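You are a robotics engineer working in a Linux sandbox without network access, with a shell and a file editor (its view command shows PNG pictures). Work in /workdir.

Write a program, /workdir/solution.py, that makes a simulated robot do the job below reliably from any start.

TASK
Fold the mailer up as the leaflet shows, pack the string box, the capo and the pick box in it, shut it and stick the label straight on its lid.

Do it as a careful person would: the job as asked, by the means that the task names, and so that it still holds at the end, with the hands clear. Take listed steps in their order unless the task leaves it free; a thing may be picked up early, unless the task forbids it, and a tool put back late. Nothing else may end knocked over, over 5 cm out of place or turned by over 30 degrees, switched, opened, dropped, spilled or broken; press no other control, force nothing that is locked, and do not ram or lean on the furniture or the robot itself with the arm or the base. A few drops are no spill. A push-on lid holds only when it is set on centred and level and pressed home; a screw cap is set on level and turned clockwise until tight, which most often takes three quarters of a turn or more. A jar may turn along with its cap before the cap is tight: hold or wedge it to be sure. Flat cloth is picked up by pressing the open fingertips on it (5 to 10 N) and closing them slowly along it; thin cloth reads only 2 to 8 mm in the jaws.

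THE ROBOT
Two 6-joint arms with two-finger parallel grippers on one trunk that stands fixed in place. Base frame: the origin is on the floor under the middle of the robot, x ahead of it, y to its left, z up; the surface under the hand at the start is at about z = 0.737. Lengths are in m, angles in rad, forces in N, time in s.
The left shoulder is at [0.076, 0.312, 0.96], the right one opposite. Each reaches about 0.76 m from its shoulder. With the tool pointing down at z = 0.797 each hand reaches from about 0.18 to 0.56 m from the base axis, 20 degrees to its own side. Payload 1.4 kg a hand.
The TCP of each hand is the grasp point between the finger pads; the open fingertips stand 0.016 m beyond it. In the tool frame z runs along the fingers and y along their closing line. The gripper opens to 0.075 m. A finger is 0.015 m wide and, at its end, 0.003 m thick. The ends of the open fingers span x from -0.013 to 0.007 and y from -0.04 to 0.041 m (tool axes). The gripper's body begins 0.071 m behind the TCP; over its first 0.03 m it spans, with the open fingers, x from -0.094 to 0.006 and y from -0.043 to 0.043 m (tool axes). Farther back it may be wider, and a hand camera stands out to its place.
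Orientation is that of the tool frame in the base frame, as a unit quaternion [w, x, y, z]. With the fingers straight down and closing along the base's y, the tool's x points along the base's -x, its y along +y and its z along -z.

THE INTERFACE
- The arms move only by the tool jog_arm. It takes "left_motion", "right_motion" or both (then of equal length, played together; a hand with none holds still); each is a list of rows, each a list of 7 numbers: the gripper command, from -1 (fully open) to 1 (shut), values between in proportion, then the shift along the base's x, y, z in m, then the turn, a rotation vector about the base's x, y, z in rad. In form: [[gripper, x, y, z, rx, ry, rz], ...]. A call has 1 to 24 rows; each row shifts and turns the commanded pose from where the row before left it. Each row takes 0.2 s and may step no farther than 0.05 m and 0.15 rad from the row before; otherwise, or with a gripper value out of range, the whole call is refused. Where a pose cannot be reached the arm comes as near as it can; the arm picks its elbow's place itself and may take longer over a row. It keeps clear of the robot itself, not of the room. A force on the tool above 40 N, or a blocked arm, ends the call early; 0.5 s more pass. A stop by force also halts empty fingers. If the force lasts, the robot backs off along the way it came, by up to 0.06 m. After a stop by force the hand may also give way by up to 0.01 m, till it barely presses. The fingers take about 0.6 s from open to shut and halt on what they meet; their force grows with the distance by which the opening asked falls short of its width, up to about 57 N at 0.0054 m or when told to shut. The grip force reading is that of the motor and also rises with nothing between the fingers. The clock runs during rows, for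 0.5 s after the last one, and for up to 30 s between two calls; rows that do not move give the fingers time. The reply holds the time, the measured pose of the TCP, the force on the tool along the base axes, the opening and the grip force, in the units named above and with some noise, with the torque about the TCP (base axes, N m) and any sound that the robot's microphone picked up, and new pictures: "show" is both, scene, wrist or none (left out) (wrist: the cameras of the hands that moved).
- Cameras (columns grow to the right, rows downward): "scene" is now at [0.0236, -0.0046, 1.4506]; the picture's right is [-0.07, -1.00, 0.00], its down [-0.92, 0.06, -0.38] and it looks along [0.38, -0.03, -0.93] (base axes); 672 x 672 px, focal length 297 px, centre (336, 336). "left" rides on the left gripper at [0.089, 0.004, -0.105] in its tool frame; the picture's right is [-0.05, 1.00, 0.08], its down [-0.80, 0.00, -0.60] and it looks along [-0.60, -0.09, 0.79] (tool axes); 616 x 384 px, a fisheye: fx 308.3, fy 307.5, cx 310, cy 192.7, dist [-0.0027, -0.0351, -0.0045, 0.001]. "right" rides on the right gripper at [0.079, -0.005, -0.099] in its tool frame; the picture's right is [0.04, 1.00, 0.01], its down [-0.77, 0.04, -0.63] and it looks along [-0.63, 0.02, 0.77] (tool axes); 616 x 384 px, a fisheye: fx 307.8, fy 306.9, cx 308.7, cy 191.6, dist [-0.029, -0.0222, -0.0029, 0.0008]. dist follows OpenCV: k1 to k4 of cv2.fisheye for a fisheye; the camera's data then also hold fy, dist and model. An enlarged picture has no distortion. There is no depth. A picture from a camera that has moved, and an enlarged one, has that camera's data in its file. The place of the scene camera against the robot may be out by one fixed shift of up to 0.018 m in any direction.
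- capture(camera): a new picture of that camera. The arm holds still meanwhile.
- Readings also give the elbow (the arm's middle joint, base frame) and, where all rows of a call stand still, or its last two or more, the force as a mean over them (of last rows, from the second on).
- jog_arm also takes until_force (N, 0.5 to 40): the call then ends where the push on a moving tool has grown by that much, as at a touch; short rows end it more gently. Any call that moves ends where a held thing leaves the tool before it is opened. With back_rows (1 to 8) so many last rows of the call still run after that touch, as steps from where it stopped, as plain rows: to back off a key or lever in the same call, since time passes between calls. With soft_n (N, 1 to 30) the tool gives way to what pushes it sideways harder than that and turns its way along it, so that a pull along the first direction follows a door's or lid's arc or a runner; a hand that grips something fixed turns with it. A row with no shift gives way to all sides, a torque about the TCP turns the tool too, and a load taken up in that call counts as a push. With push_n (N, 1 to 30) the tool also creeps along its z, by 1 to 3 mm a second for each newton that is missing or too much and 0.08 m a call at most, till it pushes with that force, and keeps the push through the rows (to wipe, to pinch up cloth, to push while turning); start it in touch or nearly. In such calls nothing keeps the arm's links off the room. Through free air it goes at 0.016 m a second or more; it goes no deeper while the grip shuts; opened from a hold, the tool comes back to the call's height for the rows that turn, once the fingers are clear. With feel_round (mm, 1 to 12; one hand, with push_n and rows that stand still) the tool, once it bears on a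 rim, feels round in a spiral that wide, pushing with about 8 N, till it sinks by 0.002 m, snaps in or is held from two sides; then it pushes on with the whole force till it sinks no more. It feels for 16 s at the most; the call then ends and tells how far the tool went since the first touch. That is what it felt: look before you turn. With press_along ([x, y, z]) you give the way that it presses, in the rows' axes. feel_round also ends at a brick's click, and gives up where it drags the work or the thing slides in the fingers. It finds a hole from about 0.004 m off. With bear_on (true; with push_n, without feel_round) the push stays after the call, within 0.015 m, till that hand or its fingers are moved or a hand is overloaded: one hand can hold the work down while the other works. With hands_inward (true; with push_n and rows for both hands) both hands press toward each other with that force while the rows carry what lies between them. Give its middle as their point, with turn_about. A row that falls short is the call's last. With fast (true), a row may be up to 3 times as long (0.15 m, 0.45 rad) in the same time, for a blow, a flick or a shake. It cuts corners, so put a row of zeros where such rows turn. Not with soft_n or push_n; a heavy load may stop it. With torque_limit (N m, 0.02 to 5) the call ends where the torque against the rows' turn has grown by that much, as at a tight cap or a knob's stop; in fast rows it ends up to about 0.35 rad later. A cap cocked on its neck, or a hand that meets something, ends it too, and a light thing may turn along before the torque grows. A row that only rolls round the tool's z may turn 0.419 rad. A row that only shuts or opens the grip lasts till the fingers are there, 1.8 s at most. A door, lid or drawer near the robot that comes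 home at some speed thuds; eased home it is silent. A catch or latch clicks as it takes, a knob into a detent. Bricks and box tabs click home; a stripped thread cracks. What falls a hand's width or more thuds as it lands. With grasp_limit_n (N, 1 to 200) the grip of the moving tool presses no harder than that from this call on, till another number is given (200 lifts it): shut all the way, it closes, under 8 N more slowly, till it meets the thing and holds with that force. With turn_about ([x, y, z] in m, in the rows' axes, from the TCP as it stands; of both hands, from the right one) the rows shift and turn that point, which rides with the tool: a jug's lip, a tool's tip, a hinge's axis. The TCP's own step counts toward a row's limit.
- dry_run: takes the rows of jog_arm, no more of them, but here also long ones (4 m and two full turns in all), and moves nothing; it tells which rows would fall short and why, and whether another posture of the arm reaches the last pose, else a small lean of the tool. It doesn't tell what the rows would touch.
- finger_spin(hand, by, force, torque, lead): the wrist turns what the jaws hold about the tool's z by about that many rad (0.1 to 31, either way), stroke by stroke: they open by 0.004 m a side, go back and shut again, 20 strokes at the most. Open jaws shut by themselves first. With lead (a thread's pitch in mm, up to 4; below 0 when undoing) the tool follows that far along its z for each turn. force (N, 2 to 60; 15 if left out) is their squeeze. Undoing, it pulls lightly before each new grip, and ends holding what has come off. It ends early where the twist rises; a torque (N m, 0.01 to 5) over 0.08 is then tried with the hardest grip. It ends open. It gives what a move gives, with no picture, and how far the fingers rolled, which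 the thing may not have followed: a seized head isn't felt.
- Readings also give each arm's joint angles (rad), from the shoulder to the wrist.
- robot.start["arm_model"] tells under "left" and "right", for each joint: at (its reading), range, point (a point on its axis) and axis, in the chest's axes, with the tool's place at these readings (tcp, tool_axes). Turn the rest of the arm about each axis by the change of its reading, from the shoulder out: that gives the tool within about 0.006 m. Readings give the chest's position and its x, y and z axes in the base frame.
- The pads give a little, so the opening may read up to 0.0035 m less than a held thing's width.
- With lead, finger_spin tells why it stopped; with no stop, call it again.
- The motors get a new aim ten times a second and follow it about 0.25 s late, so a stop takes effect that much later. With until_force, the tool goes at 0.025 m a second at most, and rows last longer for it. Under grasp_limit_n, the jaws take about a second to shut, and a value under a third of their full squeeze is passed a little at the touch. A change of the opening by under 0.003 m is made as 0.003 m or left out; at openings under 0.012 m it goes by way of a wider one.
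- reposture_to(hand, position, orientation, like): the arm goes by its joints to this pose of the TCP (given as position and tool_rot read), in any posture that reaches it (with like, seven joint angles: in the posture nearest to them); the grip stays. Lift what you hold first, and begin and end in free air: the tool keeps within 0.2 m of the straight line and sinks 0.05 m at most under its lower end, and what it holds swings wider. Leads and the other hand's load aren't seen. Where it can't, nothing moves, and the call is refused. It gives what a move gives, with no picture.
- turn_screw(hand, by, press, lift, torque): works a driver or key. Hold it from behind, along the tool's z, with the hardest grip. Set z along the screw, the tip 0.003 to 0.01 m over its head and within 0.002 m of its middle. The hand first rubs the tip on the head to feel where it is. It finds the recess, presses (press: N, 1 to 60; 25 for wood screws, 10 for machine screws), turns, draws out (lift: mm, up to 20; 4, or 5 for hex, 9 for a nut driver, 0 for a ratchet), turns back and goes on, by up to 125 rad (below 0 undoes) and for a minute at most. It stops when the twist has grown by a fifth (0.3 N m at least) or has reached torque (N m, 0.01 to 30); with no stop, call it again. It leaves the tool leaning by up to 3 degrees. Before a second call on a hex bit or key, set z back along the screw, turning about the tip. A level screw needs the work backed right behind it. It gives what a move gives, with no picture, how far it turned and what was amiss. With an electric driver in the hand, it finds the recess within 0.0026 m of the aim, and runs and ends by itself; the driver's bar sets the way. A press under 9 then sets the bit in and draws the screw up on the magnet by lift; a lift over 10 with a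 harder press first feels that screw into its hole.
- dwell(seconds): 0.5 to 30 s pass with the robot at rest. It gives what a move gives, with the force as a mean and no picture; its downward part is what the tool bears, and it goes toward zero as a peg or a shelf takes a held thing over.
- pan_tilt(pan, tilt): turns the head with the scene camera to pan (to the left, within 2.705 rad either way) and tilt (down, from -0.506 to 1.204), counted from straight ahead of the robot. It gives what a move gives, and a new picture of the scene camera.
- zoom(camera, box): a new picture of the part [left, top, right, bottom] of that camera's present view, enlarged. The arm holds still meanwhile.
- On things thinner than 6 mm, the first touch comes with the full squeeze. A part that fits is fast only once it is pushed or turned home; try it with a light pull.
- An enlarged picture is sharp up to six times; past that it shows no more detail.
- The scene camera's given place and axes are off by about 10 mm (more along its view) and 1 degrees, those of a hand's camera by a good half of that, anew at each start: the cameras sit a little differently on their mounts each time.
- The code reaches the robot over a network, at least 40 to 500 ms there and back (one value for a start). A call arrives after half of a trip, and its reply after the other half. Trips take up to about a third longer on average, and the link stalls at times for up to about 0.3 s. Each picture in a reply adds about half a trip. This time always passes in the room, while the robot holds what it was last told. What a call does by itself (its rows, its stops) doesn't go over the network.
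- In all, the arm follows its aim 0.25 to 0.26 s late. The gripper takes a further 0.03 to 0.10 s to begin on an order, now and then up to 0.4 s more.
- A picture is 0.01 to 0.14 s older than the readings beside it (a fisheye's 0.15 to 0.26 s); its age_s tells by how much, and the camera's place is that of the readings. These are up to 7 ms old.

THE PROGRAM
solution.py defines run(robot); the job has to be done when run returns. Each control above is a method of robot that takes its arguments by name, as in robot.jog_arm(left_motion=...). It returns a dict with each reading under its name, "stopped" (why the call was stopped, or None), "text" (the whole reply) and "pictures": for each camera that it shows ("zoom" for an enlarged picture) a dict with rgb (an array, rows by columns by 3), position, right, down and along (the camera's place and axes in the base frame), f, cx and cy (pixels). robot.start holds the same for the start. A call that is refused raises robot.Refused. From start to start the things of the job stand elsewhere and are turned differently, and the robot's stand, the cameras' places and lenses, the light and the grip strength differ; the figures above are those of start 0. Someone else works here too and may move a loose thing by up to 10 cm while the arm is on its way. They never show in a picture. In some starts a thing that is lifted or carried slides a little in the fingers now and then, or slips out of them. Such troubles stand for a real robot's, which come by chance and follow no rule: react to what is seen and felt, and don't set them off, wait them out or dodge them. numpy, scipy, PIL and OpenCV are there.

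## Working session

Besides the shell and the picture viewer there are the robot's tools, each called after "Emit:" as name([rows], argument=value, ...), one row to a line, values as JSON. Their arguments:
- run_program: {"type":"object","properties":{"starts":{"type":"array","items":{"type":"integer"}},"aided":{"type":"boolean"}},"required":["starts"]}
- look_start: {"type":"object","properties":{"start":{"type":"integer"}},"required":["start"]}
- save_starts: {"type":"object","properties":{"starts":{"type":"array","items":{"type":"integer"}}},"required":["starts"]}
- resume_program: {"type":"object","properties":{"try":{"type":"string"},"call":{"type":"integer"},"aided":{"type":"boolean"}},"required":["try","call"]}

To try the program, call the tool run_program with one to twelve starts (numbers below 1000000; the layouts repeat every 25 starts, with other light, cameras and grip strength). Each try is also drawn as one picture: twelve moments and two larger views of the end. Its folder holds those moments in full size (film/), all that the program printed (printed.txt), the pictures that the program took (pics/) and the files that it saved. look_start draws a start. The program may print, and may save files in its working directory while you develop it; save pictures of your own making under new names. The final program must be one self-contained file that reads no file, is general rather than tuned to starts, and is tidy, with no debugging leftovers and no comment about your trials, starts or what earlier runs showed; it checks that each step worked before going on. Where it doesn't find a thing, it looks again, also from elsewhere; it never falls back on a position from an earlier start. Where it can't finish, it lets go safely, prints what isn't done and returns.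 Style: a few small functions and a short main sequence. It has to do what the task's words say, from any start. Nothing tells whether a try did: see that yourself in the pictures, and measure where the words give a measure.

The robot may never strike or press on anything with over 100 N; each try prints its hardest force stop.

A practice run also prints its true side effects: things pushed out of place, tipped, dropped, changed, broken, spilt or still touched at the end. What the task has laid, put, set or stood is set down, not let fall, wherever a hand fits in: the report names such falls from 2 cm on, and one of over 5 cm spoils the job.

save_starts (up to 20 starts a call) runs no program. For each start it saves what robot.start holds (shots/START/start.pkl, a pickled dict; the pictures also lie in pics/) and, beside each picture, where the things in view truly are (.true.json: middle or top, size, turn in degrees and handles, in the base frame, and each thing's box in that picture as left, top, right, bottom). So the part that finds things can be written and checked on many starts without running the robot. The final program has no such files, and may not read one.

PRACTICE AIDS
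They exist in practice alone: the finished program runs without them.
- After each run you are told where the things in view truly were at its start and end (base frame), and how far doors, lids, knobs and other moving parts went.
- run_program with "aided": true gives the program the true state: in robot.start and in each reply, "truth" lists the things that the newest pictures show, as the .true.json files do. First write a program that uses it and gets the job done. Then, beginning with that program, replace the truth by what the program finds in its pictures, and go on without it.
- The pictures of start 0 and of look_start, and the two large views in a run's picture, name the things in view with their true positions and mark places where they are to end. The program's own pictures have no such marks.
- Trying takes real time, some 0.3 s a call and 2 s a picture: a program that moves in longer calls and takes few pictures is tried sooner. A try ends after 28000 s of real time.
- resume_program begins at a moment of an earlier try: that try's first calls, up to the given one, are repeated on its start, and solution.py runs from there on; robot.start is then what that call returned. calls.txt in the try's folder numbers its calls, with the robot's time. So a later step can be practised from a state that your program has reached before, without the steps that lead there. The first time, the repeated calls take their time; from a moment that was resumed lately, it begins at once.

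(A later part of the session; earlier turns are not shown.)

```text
truly, at the start (base frame, m): mailer middle [0.443, 0.141, 0.745], turned -94.0 degrees; string box middle [0.323, 0.443, 0.757], turned -77.0 degrees; mailer inside top [0.447, 0.141, 0.746], turned -94.0 degrees; capo middle [0.409, 0.468, 0.76], turned -74.0 degrees; pick box middle [0.505, 0.491, 0.759], turned 2.0 degrees; label middle [0.565, -0.142, 0.818], turned -80.0 degrees; mailer right front ear middle [0.346, 0.026, 0.745], turned to -0.0 degrees (shut 90.0, open 0.0); mailer front wall middle [0.354, 0.148, 0.745], turned to 0.0 degrees (shut 90.0, open 0.0); mailer right outer wall middle [0.434, 0.016, 0.745], turned to 0.0 degrees (shut 90.0, open 0.0); mailer right wall top middle [0.431, -0.015, 0.745], turned to 0.0 degrees (shut 90.0, open 0.0); mailer right inner wall middle [0.429, -0.045, 0.745], turned to 0.0 degrees (shut 90.0, open 0.0); spares tray middle [0.409, 0.468, 0.749], turned -74.0 degrees; mailer left front ear middle [0.364, 0.269, 0.745], turned to -0.0 degrees (shut 90.0, open 0.0); mailer left inner wall middle [0.456, 0.328, 0.745], turned to 0.0 degrees (shut 90.0, open 0.0); mailer right back ear middle [0.521, 0.013, 0.745], turned to 0.0 degrees (shut 90.0, open 0.0); mailer left wall top middle [0.454, 0.298, 0.745], turned to 0.0 degrees (shut 90.0, open 0.0)
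truly, at the end (base frame, m): mailer middle [0.434, -0.142, 0.745], turned -82.0 degrees; string box middle [0.456, -0.189, 0.756], turned -173.0 degrees; capo middle [0.456, -0.136, 0.758], turned -177.0 degrees; pick box middle [0.456, -0.084, 0.757], turned -1.0 degrees; label middle [0.437, -0.161, 0.799], turned -82.0 degrees; empty can middle [0.284, -0.597, 0.965], turned -166.0 degrees; mailer right front ear middle [0.413, -0.241, 0.771], turned to 89.6 degrees (shut 90.0, open 0.0); mailer right wall top middle [0.447, -0.237, 0.8], turned to 83.7 degrees (shut 90.0, open 0.0); mailer right outer wall middle [0.448, -0.24, 0.773], turned to 89.5 degrees (shut 90.0, open 0.0); mailer right lid wing middle [0.446, -0.229, 0.777], turned to 88.9 degrees (shut 90.0, open 0.0); mailer right inner wall middle [0.447, -0.233, 0.774], turned to 95.5 degrees (shut 90.0, open 0.0); empty can middle [0.202, -0.617, 0.965], turned -166.0 degrees; mailer front wall middle [0.373, -0.151, 0.772], turned to 89.7 degrees (shut 90.0, open 0.0); mailer tuck flap middle [0.376, -0.15, 0.771], turned to 88.0 degrees (shut 90.0, open 0.0); spares tray middle [0.409, 0.468, 0.749], turned -74.0 degrees; mailer lid middle [0.435, -0.142, 0.798], turned to 91.5 degrees (shut 90.0, open 0.0)
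truly, parts that move: mailer right front ear turns from 90 (shut) to 0 (open) degrees: -0 at the start, -50.6 to 168.4 on the way, 89.6 at the end; mailer front wall turns from 90 (shut) to 0 (open) degrees: 0 at the start, 0 to 152.7 on the way, 89.7 at the end; mailer right outer wall turns from 90 (shut) to 0 (open) degrees: 0 at the start, 0 to 90.5 on the way, 89.5 at the end; mailer right wall top turns from 90 (shut) to 0 (open) degrees: 0 at the start, -0.4 to 154.2 on the way, 83.7 at the end; mailer right inner wall turns from 90 (shut) to 0 (open) degrees: 0 at the start, -1 to 107.7 on the way, 95.5 at the end; mailer left front ear turns from 90 (shut) to 0 (open) degrees: -0 at the start, -50.7 to 165.1 on the way, 89.5 at the end; mailer left inner wall turns from 90 (shut) to 0 (open) degrees: 0 at the start, -0.3 to 109.6 on the way, 90.1 at the end; mailer right back ear turns from 90 (shut) to 0 (open) degrees: 0 at the start, -33.1 to 165.5 on the way, 89.5 at the end

start 154: the program ran to its end; ended at 1676 s after 835 calls; force stops 1, the hardest at 40 N; side effects: none; picture: runs/134_start154/film.png
truly, at the start (base frame, m): mailer middle [0.393, -0.197, 0.746], turned -73.0 degrees; string box middle [0.425, 0.146, 0.759], turned -107.0 degrees; mailer inside top [0.397, -0.196, 0.748], turned -73.0 degrees; capo middle [0.508, 0.126, 0.76], turned -103.0 degrees; pick box middle [0.589, 0.133, 0.76], turned -28.0 degrees; label middle [0.329, -0.477, 0.82], turned -108.0 degrees; mailer front wall middle [0.308, -0.223, 0.746], turned to 0.0 degrees (shut 90.0, open 0.0); mailer right front ear middle [0.345, -0.339, 0.746], turned to -0.0 degrees (shut 90.0, open 0.0); mailer right outer wall middle [0.43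, -0.317, 0.746], turned to 0.0 degrees (shut 90.0, open 0.0); mailer back wall middle [0.478, -0.171, 0.746], turned to -0.0 degrees (shut 90.0, open 0.0); mailer right wall top middle [0.439, -0.347, 0.746], turned to 0.0 degrees (shut 90.0, open 0.0); mailer left front ear middle [0.273, -0.105, 0.746], turned to -0.0 degrees (shut 90.0, open 0.0); mailer left outer wall middle [0.356, -0.076, 0.746], turned to 0.0 degrees (shut 90.0, open 0.0); clock reset key middle [0.234, 0.614, 0.788], slid to -0.0 (shut 0.0, open 0.003); mailer right back ear middle [0.512, -0.288, 0.746], turned to 0.0 degrees (shut 90.0, open 0.0); black player clock key middle [0.287, 0.629, 0.79], slid to -0.0 (shut 0.0, open 0.003)
truly, at the end (base frame, m): mailer middle [0.431, -0.161, 0.746], turned -73.0 degrees; string box middle [0.452, -0.216, 0.757], turned 17.0 degrees; mailer inside top [0.435, -0.16, 0.748], turned -73.0 degrees; capo middle [0.437, -0.163, 0.758], turned 18.0 degrees; pick box middle [0.405, -0.117, 0.758], turned 19.0 degrees; label middle [0.439, -0.177, 0.801], turned -73.0 degrees; white player clock key middle [0.182, 0.6, 0.79], slid to -0.0 (shut 0.0, open 0.003); clock reset key middle [0.234, 0.614, 0.788], slid to -0.0 (shut 0.0, open 0.003); black player clock key middle [0.287, 0.629, 0.79], slid to -0.0 (shut 0.0, open 0.003); label feeder middle [0.365, -0.489, 0.782], turned -108.0 degrees; chess clock middle [0.234, 0.614, 0.757], turned -165.0 degrees; mailer right front ear middle [0.425, -0.262, 0.773], turned to 89.6 degrees (shut 90.0, open 0.0); mailer right wall top middle [0.458, -0.252, 0.802], turned to 83.8 degrees (shut 90.0, open 0.0); mailer right outer wall middle [0.459, -0.256, 0.774], turned to 89.5 degrees (shut 90.0, open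 0.0); mailer right lid wing middle [0.456, -0.245, 0.779], turned to 88.9 degrees (shut 90.0, open 0.0); mailer right inner wall middle [0.457, -0.249, 0.775], turned to 95.4 degrees (shut 90.0, open 0.0)
truly, parts that move: mailer front wall turns from 90 (shut) to 0 (open) degrees: 0 at the start, 0 to 158.8 on the way, 89.3 at the end; mailer right front ear turns from 90 (shut) to 0 (open) degrees: -0 at the start, -71.5 to 168.9 on the way, 89.6 at the end; mailer right outer wall turns from 90 (shut) to 0 (open) degrees: 0 at the start, 0 to 90.5 on the way, 89.5 at the end; mailer back wall turns from 90 (shut) to 0 (open) degrees: -0 at the start, -0 to 150.2 on the way, 91.1 at the end; mailer right wall top turns from 90 (shut) to 0 (open) degrees: 0 at the start, -0.2 to 157.3 on the way, 83.8 at the end; mailer left front ear turns from 90 (shut) to 0 (open) degrees: -0 at the start, -71.5 to 147.3 on the way, 89.5 at the end; mailer left outer wall turns from 90 (shut) to 0 (open) degrees: 0 at the start, -3 to 91.4 on the way, 89.5 at the end; clock reset key slides from 0 (shut) to 3 (open) mm: -0 at the start, -0 to -0 on the way, -0 at the end

start 155: the program ran to its end; ended at 1723 s after 857 calls; force stops 0; side effects: none; picture: runs/134_start155/film.png
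truly, at the start (base frame, m): mailer middle [0.456, 0.017, 0.733], turned 159.0 degrees; string box middle [0.433, 0.306, 0.747], turned -88.0 degrees; mailer inside top [0.455, 0.013, 0.734], turned 159.0 degrees; capo middle [0.512, 0.313, 0.748], turned -85.0 degrees; pick box middle [0.586, 0.32, 0.747], turned -82.0 degrees; label middle [0.576, -0.315, 0.806], turned -87.0 degrees; mailer right lid wing middle [0.293, -0.112, 0.733], turned to 0.0 degrees (shut 90.0, open 0.0); mailer right back ear middle [0.311, -0.022, 0.733], turned to 0.0 degrees (shut 90.0, open 0.0); mailer right wall top middle [0.31, 0.073, 0.733], turned to 0.0 degrees (shut 90.0, open 0.0); mailer right outer wall middle [0.339, 0.062, 0.733], turned to -0.0 degrees (shut 90.0, open 0.0); mailer right inner wall middle [0.281, 0.083, 0.733], turned to 0.0 degrees (shut 90.0, open 0.0); mailer lid middle [0.394, -0.148, 0.733], turned to -0.0 degrees (shut 90.0, open 0.0); mailer back wall middle [0.425, -0.067, 0.733], turned to -0.0 degrees (shut 90.0, open 0.0); mailer tuck flap middle [0.364, -0.226, 0.733], turned to -0.0 degrees (shut 90.0, open 0.0); mailer right front ear middle [0.374, 0.142, 0.733], turned to -0.0 degrees (shut 90.0, open 0.0); spares tray middle [0.512, 0.313, 0.737], turned -85.0 degrees
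truly, at the end (base frame, m): mailer middle [0.447, 0.001, 0.733], turned -83.0 degrees; pick box middle [0.44, 0.052, 0.745], turned 7.0 degrees; label middle [0.456, -0.017, 0.787], turned -83.0 degrees; black player clock key middle [0.184, 0.649, 0.776], slid to -0.0 (shut 0.0, open 0.003); empty can middle [0.233, -0.731, 0.948], turned -175.0 degrees; chess clock middle [0.131, 0.642, 0.743], turned -172.0 degrees; empty can middle [0.148, -0.738, 0.948], turned -175.0 degrees; spares tray middle [0.512, 0.313, 0.737], turned -85.0 degrees; mailer right front ear middle [0.425, -0.098, 0.759], turned to 89.5 degrees (shut 90.0, open 0.0); label feeder middle [0.614, -0.313, 0.769], turned -87.0 degrees
truly, parts that move: mailer right lid wing turns from 90 (shut) to 0 (open) degrees: 0 at the start, 0 to 144.2 on the way, 88.9 at the end; mailer right back ear turns from 90 (shut) to 0 (open) degrees: 0 at the start, -34.2 to 166.2 on the way, 89.6 at the end; mailer right wall top turns from 90 (shut) to 0 (open) degrees: 0 at the start, -0.4 to 157.4 on the way, 81.9 at the end; mailer right outer wall turns from 90 (shut) to 0 (open) degrees: -0 at the start, -0 to 90.5 on the way, 89.5 at the end; mailer right inner wall turns from 90 (shut) to 0 (open) degrees: 0 at the start, -5.8 to 106.8 on the way, 97.3 at the end; mailer lid turns from 90 (shut) to 0 (open) degrees: -0 at the start, -4.3 to 91.1 on the way, 91.1 at the end; mailer back wall turns from 90 (shut) to 0 (open) degrees: -0 at the start, -0 to 157.3 on the way, 91.1 at the end; mailer tuck flap turns from 90 (shut) to 0 (open) degrees: -0 at the start, -8.5 to 139.5 on the way, 88.4 at the end

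start 156: the program ran to its end; ended at 1131 s after 454 calls; force stops 0; side effects: none; picture: runs/134_start156/film.png
truly, at the start (base frame, m): mailer middle [0.473, -0.112, 0.744], turned -131.0 degrees; string box middle [0.538, 0.256, 0.757], turned -104.0 degrees; mailer inside top [0.476, -0.115, 0.746], turned -131.0 degrees; capo middle [0.616, 0.242, 0.759], turned -100.0 degrees; pick box middle [0.702, 0.229, 0.758], turned 150.0 degrees; label middle [0.473, -0.443, 0.818], turned -97.0 degrees; mailer right front ear middle [0.327, -0.146, 0.744], turned to -0.0 degrees (shut 90.0, open 0.0); mailer right outer wall middle [0.39, -0.207, 0.744], turned to 0.0 degrees (shut 90.0, open 0.0); mailer right wall top middle [0.37, -0.23, 0.744], turned to 0.0 degrees (shut 90.0, open 0.0); mailer right inner wall middle [0.35, -0.253, 0.744], turned to 0.0 degrees (shut 90.0, open 0.0); mailer front wall middle [0.407, -0.054, 0.744], turned to 0.0 degrees (shut 90.0, open 0.0); white player clock key middle [0.32, 0.688, 0.79], slid to -0.0 (shut 0.0, open 0.003); clock reset key middle [0.373, 0.671, 0.787], slid to -0.0 (shut 0.0, open 0.003); black player clock key middle [0.426, 0.654, 0.79], slid to -0.0 (shut 0.0, open 0.003); chess clock middle [0.373, 0.671, 0.756], turned 162.0 degrees; mailer right back ear middle [0.459, -0.262, 0.744], turned to 0.0 degrees (shut 90.0, open 0.0)
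truly, at the end (base frame, m): mailer middle [0.398, -0.14, 0.805], turned -68.0 degrees; string box middle [0.538, 0.256, 0.757], turned -104.0 degrees; mailer inside top [0.4, -0.139, 0.802], turned -68.0 degrees; capo middle [0.616, 0.242, 0.759], turned -100.0 degrees; pick box middle [0.702, 0.229, 0.758], turned 150.0 degrees; label middle [0.473, -0.443, 0.818], turned -97.0 degrees; mailer right front ear middle [0.45, -0.217, 0.855], turned to 96.2 degrees (shut 90.0, open 0.0); mailer right outer wall middle [0.445, -0.257, 0.807], turned to 0.2 degrees (shut 90.0, open 0.0); mailer right wall top middle [0.456, -0.286, 0.807], turned to -0.0 degrees (shut 90.0, open 0.0); mailer front wall middle [0.405, -0.136, 0.878], turned to 76.3 degrees (shut 90.0, open 0.0); mailer right inner wall middle [0.467, -0.314, 0.808], turned to 0.0 degrees (shut 90.0, open 0.0); white player clock key middle [0.32, 0.688, 0.79], slid to -0.0 (shut 0.0, open 0.003); clock reset key middle [0.373, 0.671, 0.787], slid to -0.0 (shut 0.0, open 0.003); mailer left front ear middle [0.382, -0.045, 0.853], turned to 93.4 degrees (shut 90.0, open 0.0); label feeder middle [0.511, -0.447, 0.78], turned -97.0 degrees; chess clock middle [0.373, 0.671, 0.756], turned 162.0 degrees
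truly, parts that move: mailer right front ear turns from 90 (shut) to 0 (open) degrees: -0 at the start, -7.2 to 168.5 on the way, 96.2 at the end; mailer right outer wall turns from 90 (shut) to 0 (open) degrees: 0 at the start, 0 to 1.3 on the way, 0.2 at the end; mailer right wall top turns from 90 (shut) to 0 (open) degrees: 0 at the start, -0.3 to 0.3 on the way, -0 at the end; mailer right inner wall turns from 90 (shut) to 0 (open) degrees: 0 at the start, 0 to 0.3 on the way, 0 at the end; mailer front wall turns from 90 (shut) to 0 (open) degrees: 0 at the start, 0 to 138.1 on the way, 76.3 at the end; white player clock key slides from 0 (shut) to 3 (open) mm: -0 at the start, -0 to -0 on the way, -0 at the end; clock reset key slides from 0 (shut) to 3 (open) mm: -0 at the start, -0 to -0 on the way, -0 at the end; black player clock key slides from 0 (shut) to 3 (open) mm: -0 at the start, -0 to -0 on the way, -0 at the end
folding the right back ear in: an arm was held up on its way
folding the right back ear in: it is not seen where it was
Stopped: the mailer is not to be made out. Not done: folding the right back ear in, folding the left side wall, folding the right side wall, packing the string box, the capo and the pick box, squaring the mailer up again, folding the lid's flaps, shutting the lid, sticking the label on, keeping the lid shut.

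start 157: the program ran to its end; ended at 1514 s after 770 calls; force stops 1, the hardest at 40 N; side effects: none; picture: runs/134_start157/film.png
truly, at the start (base frame, m): mailer middle [0.344, 0.01, 0.736], turned -88.0 degrees; string box middle [0.407, 0.363, 0.751], turned -87.0 degrees; mailer inside top [0.348, 0.011, 0.738], turned -88.0 degrees; capo middle [0.49, 0.372, 0.751], turned -84.0 degrees; pick box middle [0.57, 0.35, 0.749], turned -112.0 degrees; label middle [0.482, -0.247, 0.81], turned -91.0 degrees; mailer front wall middle [0.255, 0.008, 0.736], turned to 0.0 degrees (shut 90.0, open 0.0); mailer right front ear middle [0.26, -0.114, 0.736], turned to -0.0 degrees (shut 90.0, open 0.0); mailer right outer wall middle [0.348, -0.115, 0.736], turned to 0.0 degrees (shut 90.0, open 0.0); mailer right wall top middle [0.349, -0.146, 0.736], turned to 0.0 degrees (shut 90.0, open 0.0); mailer left front ear middle [0.253, 0.13, 0.736], turned to -0.0 degrees (shut 90.0, open 0.0); mailer back wall middle [0.433, 0.013, 0.736], turned to -0.0 degrees (shut 90.0, open 0.0); mailer left outer wall middle [0.34, 0.136, 0.736], turned to 0.0 degrees (shut 90.0, open 0.0); mailer right inner wall middle [0.35, -0.177, 0.736], turned to 0.0 degrees (shut 90.0, open 0.0); mailer right back ear middle [0.436, -0.109, 0.736], turned to 0.0 degrees (shut 90.0, open 0.0); mailer left wall top middle [0.339, 0.167, 0.736], turned to 0.0 degrees (shut 90.0, open 0.0)
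truly, at the end (base frame, m): mailer middle [0.452, 0.019, 0.736], turned -74.0 degrees; mailer inside top [0.456, 0.02, 0.738], turned -74.0 degrees; pick box middle [0.421, 0.071, 0.747], turned -164.0 degrees; label middle [0.459, 0.004, 0.791], turned -74.0 degrees; empty can middle [0.114, -0.614, 0.955], turned -179.0 degrees; empty can middle [0.029, -0.616, 0.955], turned -179.0 degrees; label feeder middle [0.521, -0.248, 0.772], turned -91.0 degrees; spares tray middle [0.49, 0.372, 0.741], turned -84.0 degrees; mailer right front ear middle [0.444, -0.082, 0.763], turned to 89.5 degrees (shut 90.0, open 0.0); mailer right wall top middle [0.477, -0.073, 0.792], turned to 81.1 degrees (shut 90.0, open 0.0); mailer right outer wall middle [0.478, -0.076, 0.764], turned to 89.6 degrees (shut 90.0, open 0.0); mailer right inner wall middle [0.476, -0.069, 0.765], turned to 98.0 degrees (shut 90.0, open 0.0); mailer right lid wing middle [0.475, -0.065, 0.769], turned to 88.9 degrees (shut 90.0, open 0.0)
truly, parts that move: mailer front wall turns from 90 (shut) to 0 (open) degrees: 0 at the start, 0 to 158.4 on the way, 89.3 at the end; mailer right front ear turns from 90 (shut) to 0 (open) degrees: -0 at the start, -70 to 168.3 on the way, 89.5 at the end; mailer right outer wall turns from 90 (shut) to 0 (open) degrees: 0 at the start, 0 to 90.5 on the way, 89.6 at the end; mailer right wall top turns from 90 (shut) to 0 (open) degrees: 0 at the start, -0.3 to 144.9 on the way, 81.1 at the end; mailer left front ear turns from 90 (shut) to 0 (open) degrees: -0 at the start, -70 to 146.5 on the way, 89.5 at the end; mailer back wall turns from 90 (shut) to 0 (open) degrees: -0 at the start, -0 to 157.4 on the way, 91.1 at the end; mailer left outer wall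 turns from 90 (shut) to 0 (open) degrees: 0 at the start, -2.5 to 90.5 on the way, 89.5 at the end; mailer right inner wall turns from 90 (shut) to 0 (open) degrees: 0 at the start, 0 to 105.6 on the way, 98 at the end

start 158: the program ran to its end; ended at 1588 s after 856 calls; force stops 0; side effects: none; picture: runs/134_start158/film.png
truly, at the start (base frame, m): mailer middle [0.353, -0.006, 0.744], turned -115.0 degrees; string box middle [0.327, 0.289, 0.757], turned -85.0 degrees; mailer inside top [0.356, -0.008, 0.745], turned -115.0 degrees; capo middle [0.411, 0.302, 0.759], turned -81.0 degrees; pick box middle [0.491, 0.314, 0.757], turned 102.0 degrees; label middle [0.492, -0.297, 0.817], turned -86.0 degrees; mailer front wall middle [0.272, 0.032, 0.744], turned to 0.0 degrees (shut 90.0, open 0.0); mailer right front ear middle [0.221, -0.079, 0.744], turned to -0.0 degrees (shut 90.0, open 0.0); mailer right outer wall middle [0.299, -0.12, 0.744], turned to 0.0 degrees (shut 90.0, open 0.0); mailer right wall top middle [0.286, -0.148, 0.744], turned to 0.0 degrees (shut 90.0, open 0.0); mailer right inner wall middle [0.273, -0.175, 0.744], turned to 0.0 degrees (shut 90.0, open 0.0); mailer right back ear middle [0.38, -0.154, 0.744], turned to 0.0 degrees (shut 90.0, open 0.0); mailer back wall middle [0.433, -0.044, 0.744], turned to -0.0 degrees (shut 90.0, open 0.0); mailer left front ear middle [0.326, 0.142, 0.744], turned to -0.0 degrees (shut 90.0, open 0.0); mailer left outer wall middle [0.407, 0.108, 0.744], turned to 0.0 degrees (shut 90.0, open 0.0); mailer left wall top middle [0.42, 0.136, 0.744], turned to 0.0 degrees (shut 90.0, open 0.0)
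truly, at the end (base frame, m): mailer middle [0.391, -0.001, 0.744], turned -73.0 degrees; mailer inside top [0.395, 0.0, 0.745], turned -73.0 degrees; label middle [0.404, -0.017, 0.798], turned -74.0 degrees; empty can middle [0.16, -0.717, 0.96], turned -173.0 degrees; empty can middle [0.076, -0.728, 0.96], turned -173.0 degrees; spares tray middle [0.411, 0.302, 0.748], turned -81.0 degrees; label feeder middle [0.53, -0.294, 0.78], turned -86.0 degrees; mailer right front ear middle [0.385, -0.102, 0.77], turned to 89.5 degrees (shut 90.0, open 0.0); mailer right wall top middle [0.418, -0.092, 0.799], turned to 82.3 degrees (shut 90.0, open 0.0); mailer right outer wall middle [0.419, -0.096, 0.771], turned to 89.5 degrees (shut 90.0, open 0.0); mailer right inner wall middle [0.417, -0.089, 0.773], turned to 96.9 degrees (shut 90.0, open 0.0); mailer right lid wing middle [0.416, -0.085, 0.776], turned to 88.9 degrees (shut 90.0, open 0.0)
truly, parts that move: mailer front wall turns from 90 (shut) to 0 (open) degrees: 0 at the start, 0 to 148.5 on the way, 89.3 at the end; mailer right front ear turns from 90 (shut) to 0 (open) degrees: -0 at the start, -35.5 to 169.8 on the way, 89.5 at the end; mailer right outer wall turns from 90 (shut) to 0 (open) degrees: 0 at the start, 0 to 90.5 on the way, 89.5 at the end; mailer right wall top turns from 90 (shut) to 0 (open) degrees: 0 at the start, -0.3 to 155.7 on the way, 82.3 at the end; mailer right inner wall turns from 90 (shut) to 0 (open) degrees: 0 at the start, -0.8 to 106 on the way, 96.9 at the end; mailer right back ear turns from 90 (shut) to 0 (open) degrees: 0 at the start, -33.8 to 168.3 on the way, 89.6 at the end; mailer back wall turns from 90 (shut) to 0 (open) degrees: -0 at the start, -0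 to 149.5 on the way, 91.1 at the end; mailer left front ear turns from 90 (shut) to 0 (open) degrees: -0 at the start, -36.1 to 156.7 on the way, 89.5 at the end
sticking the label on: the lid has come up

start 159: the program ran to its end; ended at 1615 s after 774 calls; force stops 1, the hardest at 40 N; side effects: none; picture: runs/134_start159/film.png
truly, at the start (base frame, m): mailer middle [0.474, 0.046, 0.737], turned -94.0 degrees; string box middle [0.505, 0.445, 0.75], turned -99.0 degrees; mailer inside top [0.478, 0.046, 0.738], turned -94.0 degrees; capo middle [0.584, 0.437, 0.751], turned -96.0 degrees; pick box middle [0.653, 0.41, 0.75], turned 91.0 degrees; label middle [0.565, -0.272, 0.81], turned -91.0 degrees; empty can middle [0.176, -0.604, 0.957], turned 179.0 degrees; clock reset key middle [0.298, 0.823, 0.781], slid to -0.0 (shut 0.0, open 0.003); black player clock key middle [0.352, 0.806, 0.783], slid to -0.0 (shut 0.0, open 0.003); white player clock key middle [0.243, 0.839, 0.783], slid to -0.0 (shut 0.0, open 0.003); chess clock middle [0.298, 0.823, 0.749], turned 163.0 degrees; mailer right inner wall middle [0.461, -0.141, 0.737], turned to 0.0 degrees (shut 90.0, open 0.0); label feeder middle [0.603, -0.273, 0.773], turned -91.0 degrees; mailer right wall top middle [0.463, -0.11, 0.737], turned to 0.0 degrees (shut 90.0, open 0.0); mailer right front ear middle [0.378, -0.07, 0.737], turned to -0.0 degrees (shut 90.0, open 0.0); mailer right outer wall middle [0.465, -0.08, 0.737], turned to 0.0 degrees (shut 90.0, open 0.0)
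truly, at the end (base frame, m): mailer middle [0.411, 0.002, 0.737], turned -75.0 degrees; string box middle [0.436, -0.041, 0.748], turned -167.0 degrees; capo middle [0.422, 0.008, 0.749], turned -167.0 degrees; pick box middle [0.386, 0.055, 0.748], turned 12.0 degrees; label middle [0.422, -0.013, 0.791], turned -76.0 degrees; empty can middle [0.176, -0.604, 0.957], turned 179.0 degrees; empty can middle [0.091, -0.602, 0.957], turned 179.0 degrees; mailer right front ear middle [0.402, -0.099, 0.763], turned to 89.5 degrees (shut 90.0, open 0.0); mailer right wall top middle [0.435, -0.09, 0.792], turned to 83.5 degrees (shut 90.0, open 0.0); mailer right outer wall middle [0.436, -0.094, 0.764], turned to 89.5 degrees (shut 90.0, open 0.0); clock reset key middle [0.298, 0.823, 0.781], slid to -0.0 (shut 0.0, open 0.003); mailer right inner wall middle [0.434, -0.087, 0.765], turned to 95.7 degrees (shut 90.0, open 0.0); mailer right lid wing middle [0.433, -0.083, 0.769], turned to 88.9 degrees (shut 90.0, open 0.0); black player clock key middle [0.352, 0.806, 0.783], slid to -0.0 (shut 0.0, open 0.003); label feeder middle [0.603, -0.273, 0.773], turned -91.0 degrees; white player clock key middle [0.243, 0.839, 0.783], slid to -0.0 (shut 0.0, open 0.003)
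truly, parts that move: clock reset key slides from 0 (shut) to 3 (open) mm: -0 at the start, -0 to -0 on the way, -0 at the end; black player clock key slides from 0 (shut) to 3 (open) mm: -0 at the start, -0 to -0 on the way, -0 at the end; white player clock key slides from 0 (shut) to 3 (open) mm: -0 at the start, -0 to -0 on the way, -0 at the end; mailer right inner wall turns from 90 (shut) to 0 (open) degrees: 0 at the start, -0.9 to 109.9 on the way, 95.7 at the end; mailer right wall top turns from 90 (shut) to 0 (open) degrees: 0 at the start, -0.2 to 155.5 on the way, 83.5 at the end; mailer right front ear turns from 90 (shut) to 0 (open) degrees: -0 at the start, -70.2 to 165.3 on the way, 89.5 at the end; mailer right outer wall turns from 90 (shut) to 0 (open) degrees: 0 at the start, 0 to 90.5 on the way, 89.5 at the end; mailer left front ear turns from 90 (shut) to 0 (open) degrees: -0 at the start, -70.2 to 166.2 on the way, 89.8 at the end

start 160: the program ran to its end; ended at 1676 s after 832 calls; force stops 1, the hardest at 40 N; side effects: none; picture: runs/134_start160/film.png
truly, at the start (base frame, m): mailer middle [0.411, -0.073, 0.749], turned -59.0 degrees; string box middle [0.472, 0.297, 0.762], turned -101.0 degrees; mailer inside top [0.414, -0.071, 0.75], turned -59.0 degrees; capo middle [0.55, 0.286, 0.763], turned -98.0 degrees; pick box middle [0.623, 0.269, 0.763], turned 81.0 degrees; label middle [0.434, -0.404, 0.822], turned -96.0 degrees; black player clock key middle [0.281, 0.679, 0.795], slid to -0.0 (shut 0.0, open 0.003); clock reset key middle [0.227, 0.694, 0.792], slid to -0.0 (shut 0.0, open 0.003); white player clock key middle [0.172, 0.709, 0.795], slid to -0.0 (shut 0.0, open 0.003);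 chess clock middle [0.227, 0.694, 0.761], turned 165.0 degrees; label feeder middle [0.472, -0.408, 0.785], turned -96.0 degrees; mailer right front ear middle [0.399, -0.223, 0.749], turned to -0.0 degrees (shut 90.0, open 0.0); sandwich press switch middle [0.492, -0.783, 0.935], turned to -7.0 degrees (shut -7.0, open 7.0); mailer right inner wall middle [0.508, -0.234, 0.749], turned to 0.0 degrees (shut 90.0, open 0.0); spares tray middle [0.55, 0.286, 0.753], turned -98.0 degrees; mailer right wall top middle [0.492, -0.208, 0.749], turned to 0.0 degrees (shut 90.0, open 0.0)
truly, at the end (base frame, m): mailer middle [0.411, 0.002, 0.749], turned -75.0 degrees; pick box middle [0.388, 0.057, 0.761], turned 16.0 degrees; label middle [0.42, -0.012, 0.804], turned -75.0 degrees; empty can middle [0.028, -0.668, 0.967], turned 172.0 degrees; black player clock key middle [0.281, 0.679, 0.795], slid to -0.0 (shut 0.0, open 0.003); clock reset key middle [0.227, 0.694, 0.792], slid to -0.0 (shut 0.0, open 0.003); chess clock middle [0.227, 0.694, 0.761], turned 165.0 degrees; empty can middle [-0.056, -0.656, 0.967], turned 172.0 degrees; label feeder middle [0.472, -0.408, 0.785], turned -96.0 degrees
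truly, parts that move: black player clock key slides from 0 (shut) to 3 (open) mm: -0 at the start, -0 to -0 on the way, -0 at the end; clock reset key slides from 0 (shut) to 3 (open) mm: -0 at the start, -0 to -0 on the way, -0 at the end; white player clock key slides from 0 (shut) to 3 (open) mm: -0 at the start, -0 to -0 on the way, -0 at the end; mailer right front ear turns from 90 (shut) to 0 (open) degrees: -0 at the start, -27.9 to 162.2 on the way, 89.5 at the end; sandwich press switch turns from -7 (shut) to 7 (open) degrees: -7 at the start, -7 to -7 on the way, -7 at the end; mailer right inner wall turns from 90 (shut) to 0 (open) degrees: 0 at the start, -5.6 to 107.8 on the way, 95.9 at the end; mailer right wall top turns from 90 (shut) to 0 (open) degrees: 0 at the start, -0.3 to 157 on the way, 83.3 at the end; mailer front wall turns from 90 (shut) to 0 (open) degrees: 0 at the start, 0 to 146.7 on the way, 89.2 at the end
folding the left side wall: an arm was held up on its way
packing: the fingers are empty
packing: the fingers are empty

start 161: the program ran to its end; ended at 1637 s after 786 calls; force stops 0; side effects: none; picture: runs/134_start161/film.png
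truly, at the start (base frame, m): mailer middle [0.376, -0.082, 0.739], turned -84.0 degrees; string box middle [0.448, 0.267, 0.752], turned -105.0 degrees; mailer inside top [0.38, -0.082, 0.74], turned -84.0 degrees; capo middle [0.529, 0.25, 0.753], turned -102.0 degrees; pick box middle [0.616, 0.244, 0.752], turned 71.0 degrees; label middle [0.391, -0.411, 0.812], turned -102.0 degrees; black player clock key middle [0.286, 0.661, 0.779], slid to -0.0 (shut 0.0, open 0.003); mailer front wall middle [0.288, -0.091, 0.739], turned to 0.0 degrees (shut 90.0, open 0.0); mailer right front ear middle [0.301, -0.212, 0.739], turned to -0.0 degrees (shut 90.0, open 0.0); mailer right outer wall middle [0.389, -0.207, 0.739], turned to 0.0 degrees (shut 90.0, open 0.0); clock reset key middle [0.259, 0.704, 0.776], slid to -0.0 (shut 0.0, open 0.003); mailer right wall top middle [0.392, -0.238, 0.739], turned to 0.0 degrees (shut 90.0, open 0.0); chess clock middle [0.259, 0.704, 0.748], turned 121.0 degrees; mailer left front ear middle [0.276, 0.031, 0.739], turned to -0.0 degrees (shut 90.0, open 0.0); mailer back wall middle [0.465, -0.073, 0.739], turned to -0.0 degrees (shut 90.0, open 0.0); mailer right inner wall middle [0.395, -0.268, 0.739], turned to 0.0 degrees (shut 90.0, open 0.0)
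truly, at the end (base frame, m): mailer middle [0.43, -0.142, 0.739], turned -82.0 degrees; mailer inside top [0.434, -0.141, 0.74], turned -82.0 degrees; pick box middle [0.415, -0.088, 0.75], turned 8.0 degrees; label middle [0.438, -0.161, 0.793], turned -82.0 degrees; black player clock key middle [0.286, 0.661, 0.779], slid to -0.0 (shut 0.0, open 0.003); clock reset key middle [0.259, 0.704, 0.776], slid to -0.0 (shut 0.0, open 0.003); label feeder middle [0.428, -0.419, 0.775], turned -102.0 degrees; chess clock middle [0.259, 0.704, 0.748], turned 121.0 degrees; empty can middle [-0.06, -0.672, 0.959], turned 168.0 degrees; mailer right front ear middle [0.409, -0.241, 0.765], turned to 89.5 degrees (shut 90.0, open 0.0); mailer right wall top middle [0.443, -0.236, 0.794], turned to 81.5 degrees (shut 90.0, open 0.0); empty can middle [-0.143, -0.654, 0.959], turned 168.0 degrees; mailer right outer wall middle [0.444, -0.239, 0.766], turned to 89.6 degrees (shut 90.0, open 0.0); mailer right inner wall middle [0.443, -0.232, 0.768], turned to 97.7 degrees (shut 90.0, open 0.0); mailer right lid wing middle [0.442, -0.228, 0.771], turned to 88.9 degrees (shut 90.0, open 0.0); mailer front wall middle [0.369, -0.15, 0.766], turned to 89.2 degrees (shut 90.0, open 0.0)
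truly, parts that move: black player clock key slides from 0 (shut) to 3 (open) mm: -0 at the start, -0 to -0 on the way, -0 at the end; mailer front wall turns from 90 (shut) to 0 (open) degrees: 0 at the start, 0 to 139.9 on the way, 89.2 at the end; mailer right front ear turns from 90 (shut) to 0 (open) degrees: -0 at the start, -11 to 166.5 on the way, 89.5 at the end; mailer right outer wall turns from 90 (shut) to 0 (open) degrees: 0 at the start, 0 to 90.5 on the way, 89.6 at the end; clock reset key slides from 0 (shut) to 3 (open) mm: -0 at the start, -0 to -0 on the way, -0 at the end; mailer right wall top turns from 90 (shut) to 0 (open) degrees: 0 at the start, -0.3 to 155.8 on the way, 81.5 at the end; mailer left front ear turns from 90 (shut) to 0 (open) degrees: -0 at the start, -13.4 to 161 on the way, 89.5 at the end; mailer back wall turns from 90 (shut) to 0 (open) degrees: -0 at the start, -0 to 147.1 on the way, 91.2 at the end
```

```bash
cd /workdir; cp solution.py old/final_134.py; ls runs/134_start150/film; cat > /tmp/ends.py <<'E'
import cv2,glob,sys,numpy as np,re
ims=[]
for d in sorted(glob.glob(f'/workdir/runs/{sys.argv[1]}_start*')):
    f=sorted(glob.glob(d+'/pics/*zoom*.png'),key=lambda f:int(re.findall(r'\d+',f.split('/')[-1])[0]))[-1]
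    im=cv2.resize(cv2.imread(f),(360,360),interpolation=cv2.INTER_AREA); cv2.putText(im,d.split('start')[1],(5,20),0,.6,(0,255,255),1); ims.append(im)
while len(ims)%4: ims.append(ims[0]*0)
cv2.imwrite('/tmp/a.png',np.vstack([np.hstack(ims[i:i+4]) for i in range(0,len(ims),4)]))
E
python3 /tmp/ends.py 134; tail -50 runs/134_start156/calls.txt | tr '\n' ';'; ls runs/134_start156/pics/*.png | tail -22 | xargs -n1 basename | tr '\n' ' '
```

```text
00_0s.png
01_40s.png
02_86s.png
03_131s.png
04_196s.png
05_326s.png
06_456s.png
07_762s.png
08_891s.png
09_1045s.png
10_1293s.png
11_1486s.png
405 923.1 s jog_arm;406 925.0 s jog_arm;407 926.5 s jog_arm;408 930.8 s jog_arm;409 931.8 s jog_arm;410 932.9 s jog_arm;411 934.2 s jog_arm;412 935.7 s jog_arm;413 941.0 s jog_arm;414 941.4 s zoom;415 946.6 s jog_arm;416 948.9 s jog_arm;417 953.9 s jog_arm;418 959.0 s jog_arm;419 960.1 s reposture_to;420 961.1 s reposture_to;421 961.5 s zoom;422 996.8 s jog_arm;423 997.2 s zoom;424 998.6 s jog_arm;425 999.7 s jog_arm;426 1000.8 s jog_arm;427 1001.9 s jog_arm;428 1003.0 s jog_arm;429 1004.8 s jog_arm;430 1006.3 s jog_arm;431 1011.4 s jog_arm;432 1012.7 s jog_arm;433 1014.0 s jog_arm;434 1015.5 s jog_arm;435 1020.0 s jog_arm;436 1020.4 s zoom;437 1056.4 s jog_arm;438 1058.7 s jog_arm;439 1059.1 s zoom;440 1061.5 s jog_arm;441 1063.9 s jog_arm;442 1069.9 s jog_arm;443 1072.0 s jog_arm;444 1072.4 s zoom;445 1076.4 s jog_arm;446 1076.8 s zoom;447 1085.8 s zoom;448 1088.6 s jog_arm;449 1089.0 s zoom;450 1105.4 s zoom;451 1109.5 s jog_arm;452 1109.8 s zoom;453 1126.1 s zoom;454 1130.3 s jog_arm;392_left.png 401_zoom.png 403_zoom.png 409_right.png 418_zoom.png 421_zoom.png 434_zoom.png 437_zoom.png 450_zoom.png 453_zoom.png 465_zoom.png 472_zoom.png 475_zoom.png 488_zoom.png 492_zoom.png 497_zoom.png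 499_zoom.png 500_zoom.png 502_zoom.png 503_zoom.png 505_zoom.png 506_zoom.png 
```

View /tmp/a.png

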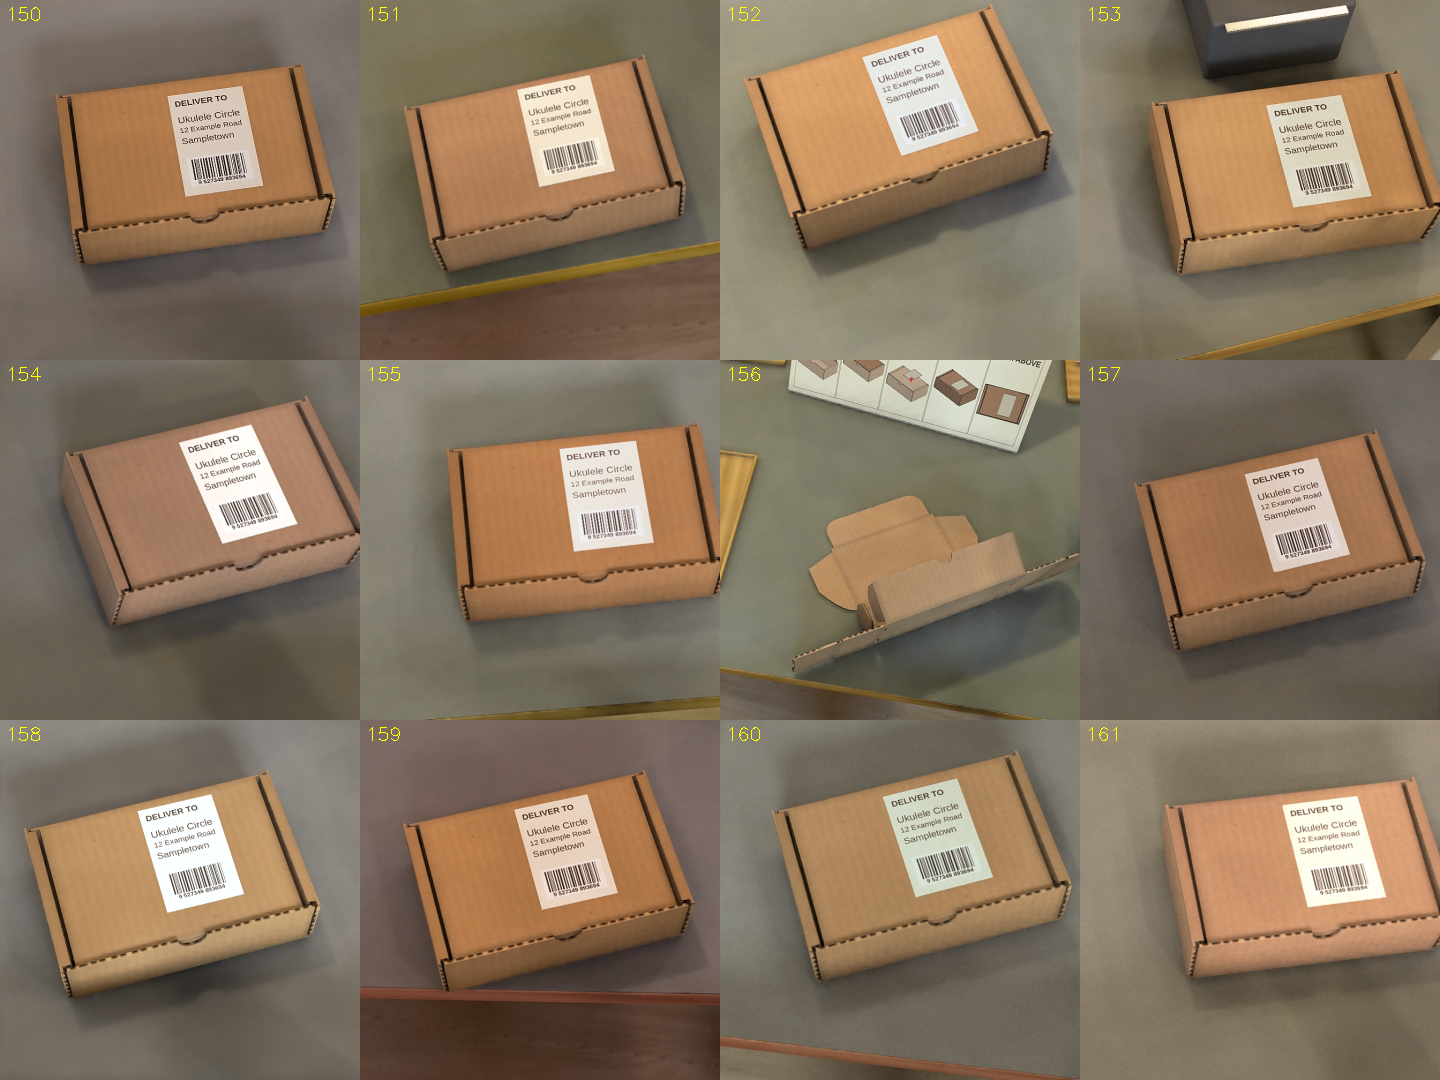

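```bash
cd /workdir && cat > /tmp/seq.py <<'E'
import cv2,glob,sys,numpy as np
ims=[]
for n in sys.argv[2:]:
    f=glob.glob(f'/workdir/runs/{sys.argv[1]}/pics/{n}_*.png')[0]
    im=cv2.resize(cv2.imread(f),(400,400),interpolation=cv2.INTER_AREA); cv2.putText(im,n,(5,20),0,.6,(0,255,255),1); ims.append(im)
while len(ims)%4: ims.append(ims[0]*0)
cv2.imwrite('/tmp/a.png',np.vstack([np.hstack(ims[i:i+4]) for i in range(0,len(ims),4)]))
E
python3 /tmp/seq.py 134_start156 401 403 418 421 434 437 450 453 465 472 475 488; sed -n 355,405p runs/134_start156/calls.txt | tr '\n' ';'; sed -n '/^def ear_/,$p' src/h_walls.py
```

```text
355 732.8 s jog_arm;356 733.1 s zoom;357 734.6 s jog_arm;358 735.7 s jog_arm;359 737.6 s jog_arm;360 739.3 s jog_arm;361 740.6 s dwell;362 741.0 s capture;363 745.8 s jog_arm;364 751.7 s jog_arm;365 754.2 s jog_arm;366 757.5 s jog_arm;367 759.0 s jog_arm;368 760.5 s jog_arm;369 765.8 s jog_arm;370 766.2 s zoom;371 801.4 s jog_arm;372 801.8 s zoom;373 803.3 s jog_arm;374 804.4 s jog_arm;375 806.3 s jog_arm;376 807.8 s jog_arm;377 812.1 s jog_arm;378 813.1 s jog_arm;379 814.2 s jog_arm;380 815.3 s jog_arm;381 816.4 s jog_arm;382 817.7 s jog_arm;383 819.1 s jog_arm;384 825.0 s jog_arm;385 825.4 s zoom;386 860.9 s jog_arm;387 861.3 s zoom;388 862.7 s jog_arm;389 863.8 s jog_arm;390 864.9 s jog_arm;391 866.8 s jog_arm;392 868.3 s jog_arm;393 871.8 s jog_arm;394 872.8 s jog_arm;395 874.0 s jog_arm;396 875.1 s jog_arm;397 876.4 s jog_arm;398 877.9 s jog_arm;399 883.4 s jog_arm;400 883.8 s zoom;401 919.0 s jog_arm;402 919.5 s zoom;403 920.9 s jog_arm;404 922.0 s jog_arm;405 923.1 s jog_arm;
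```

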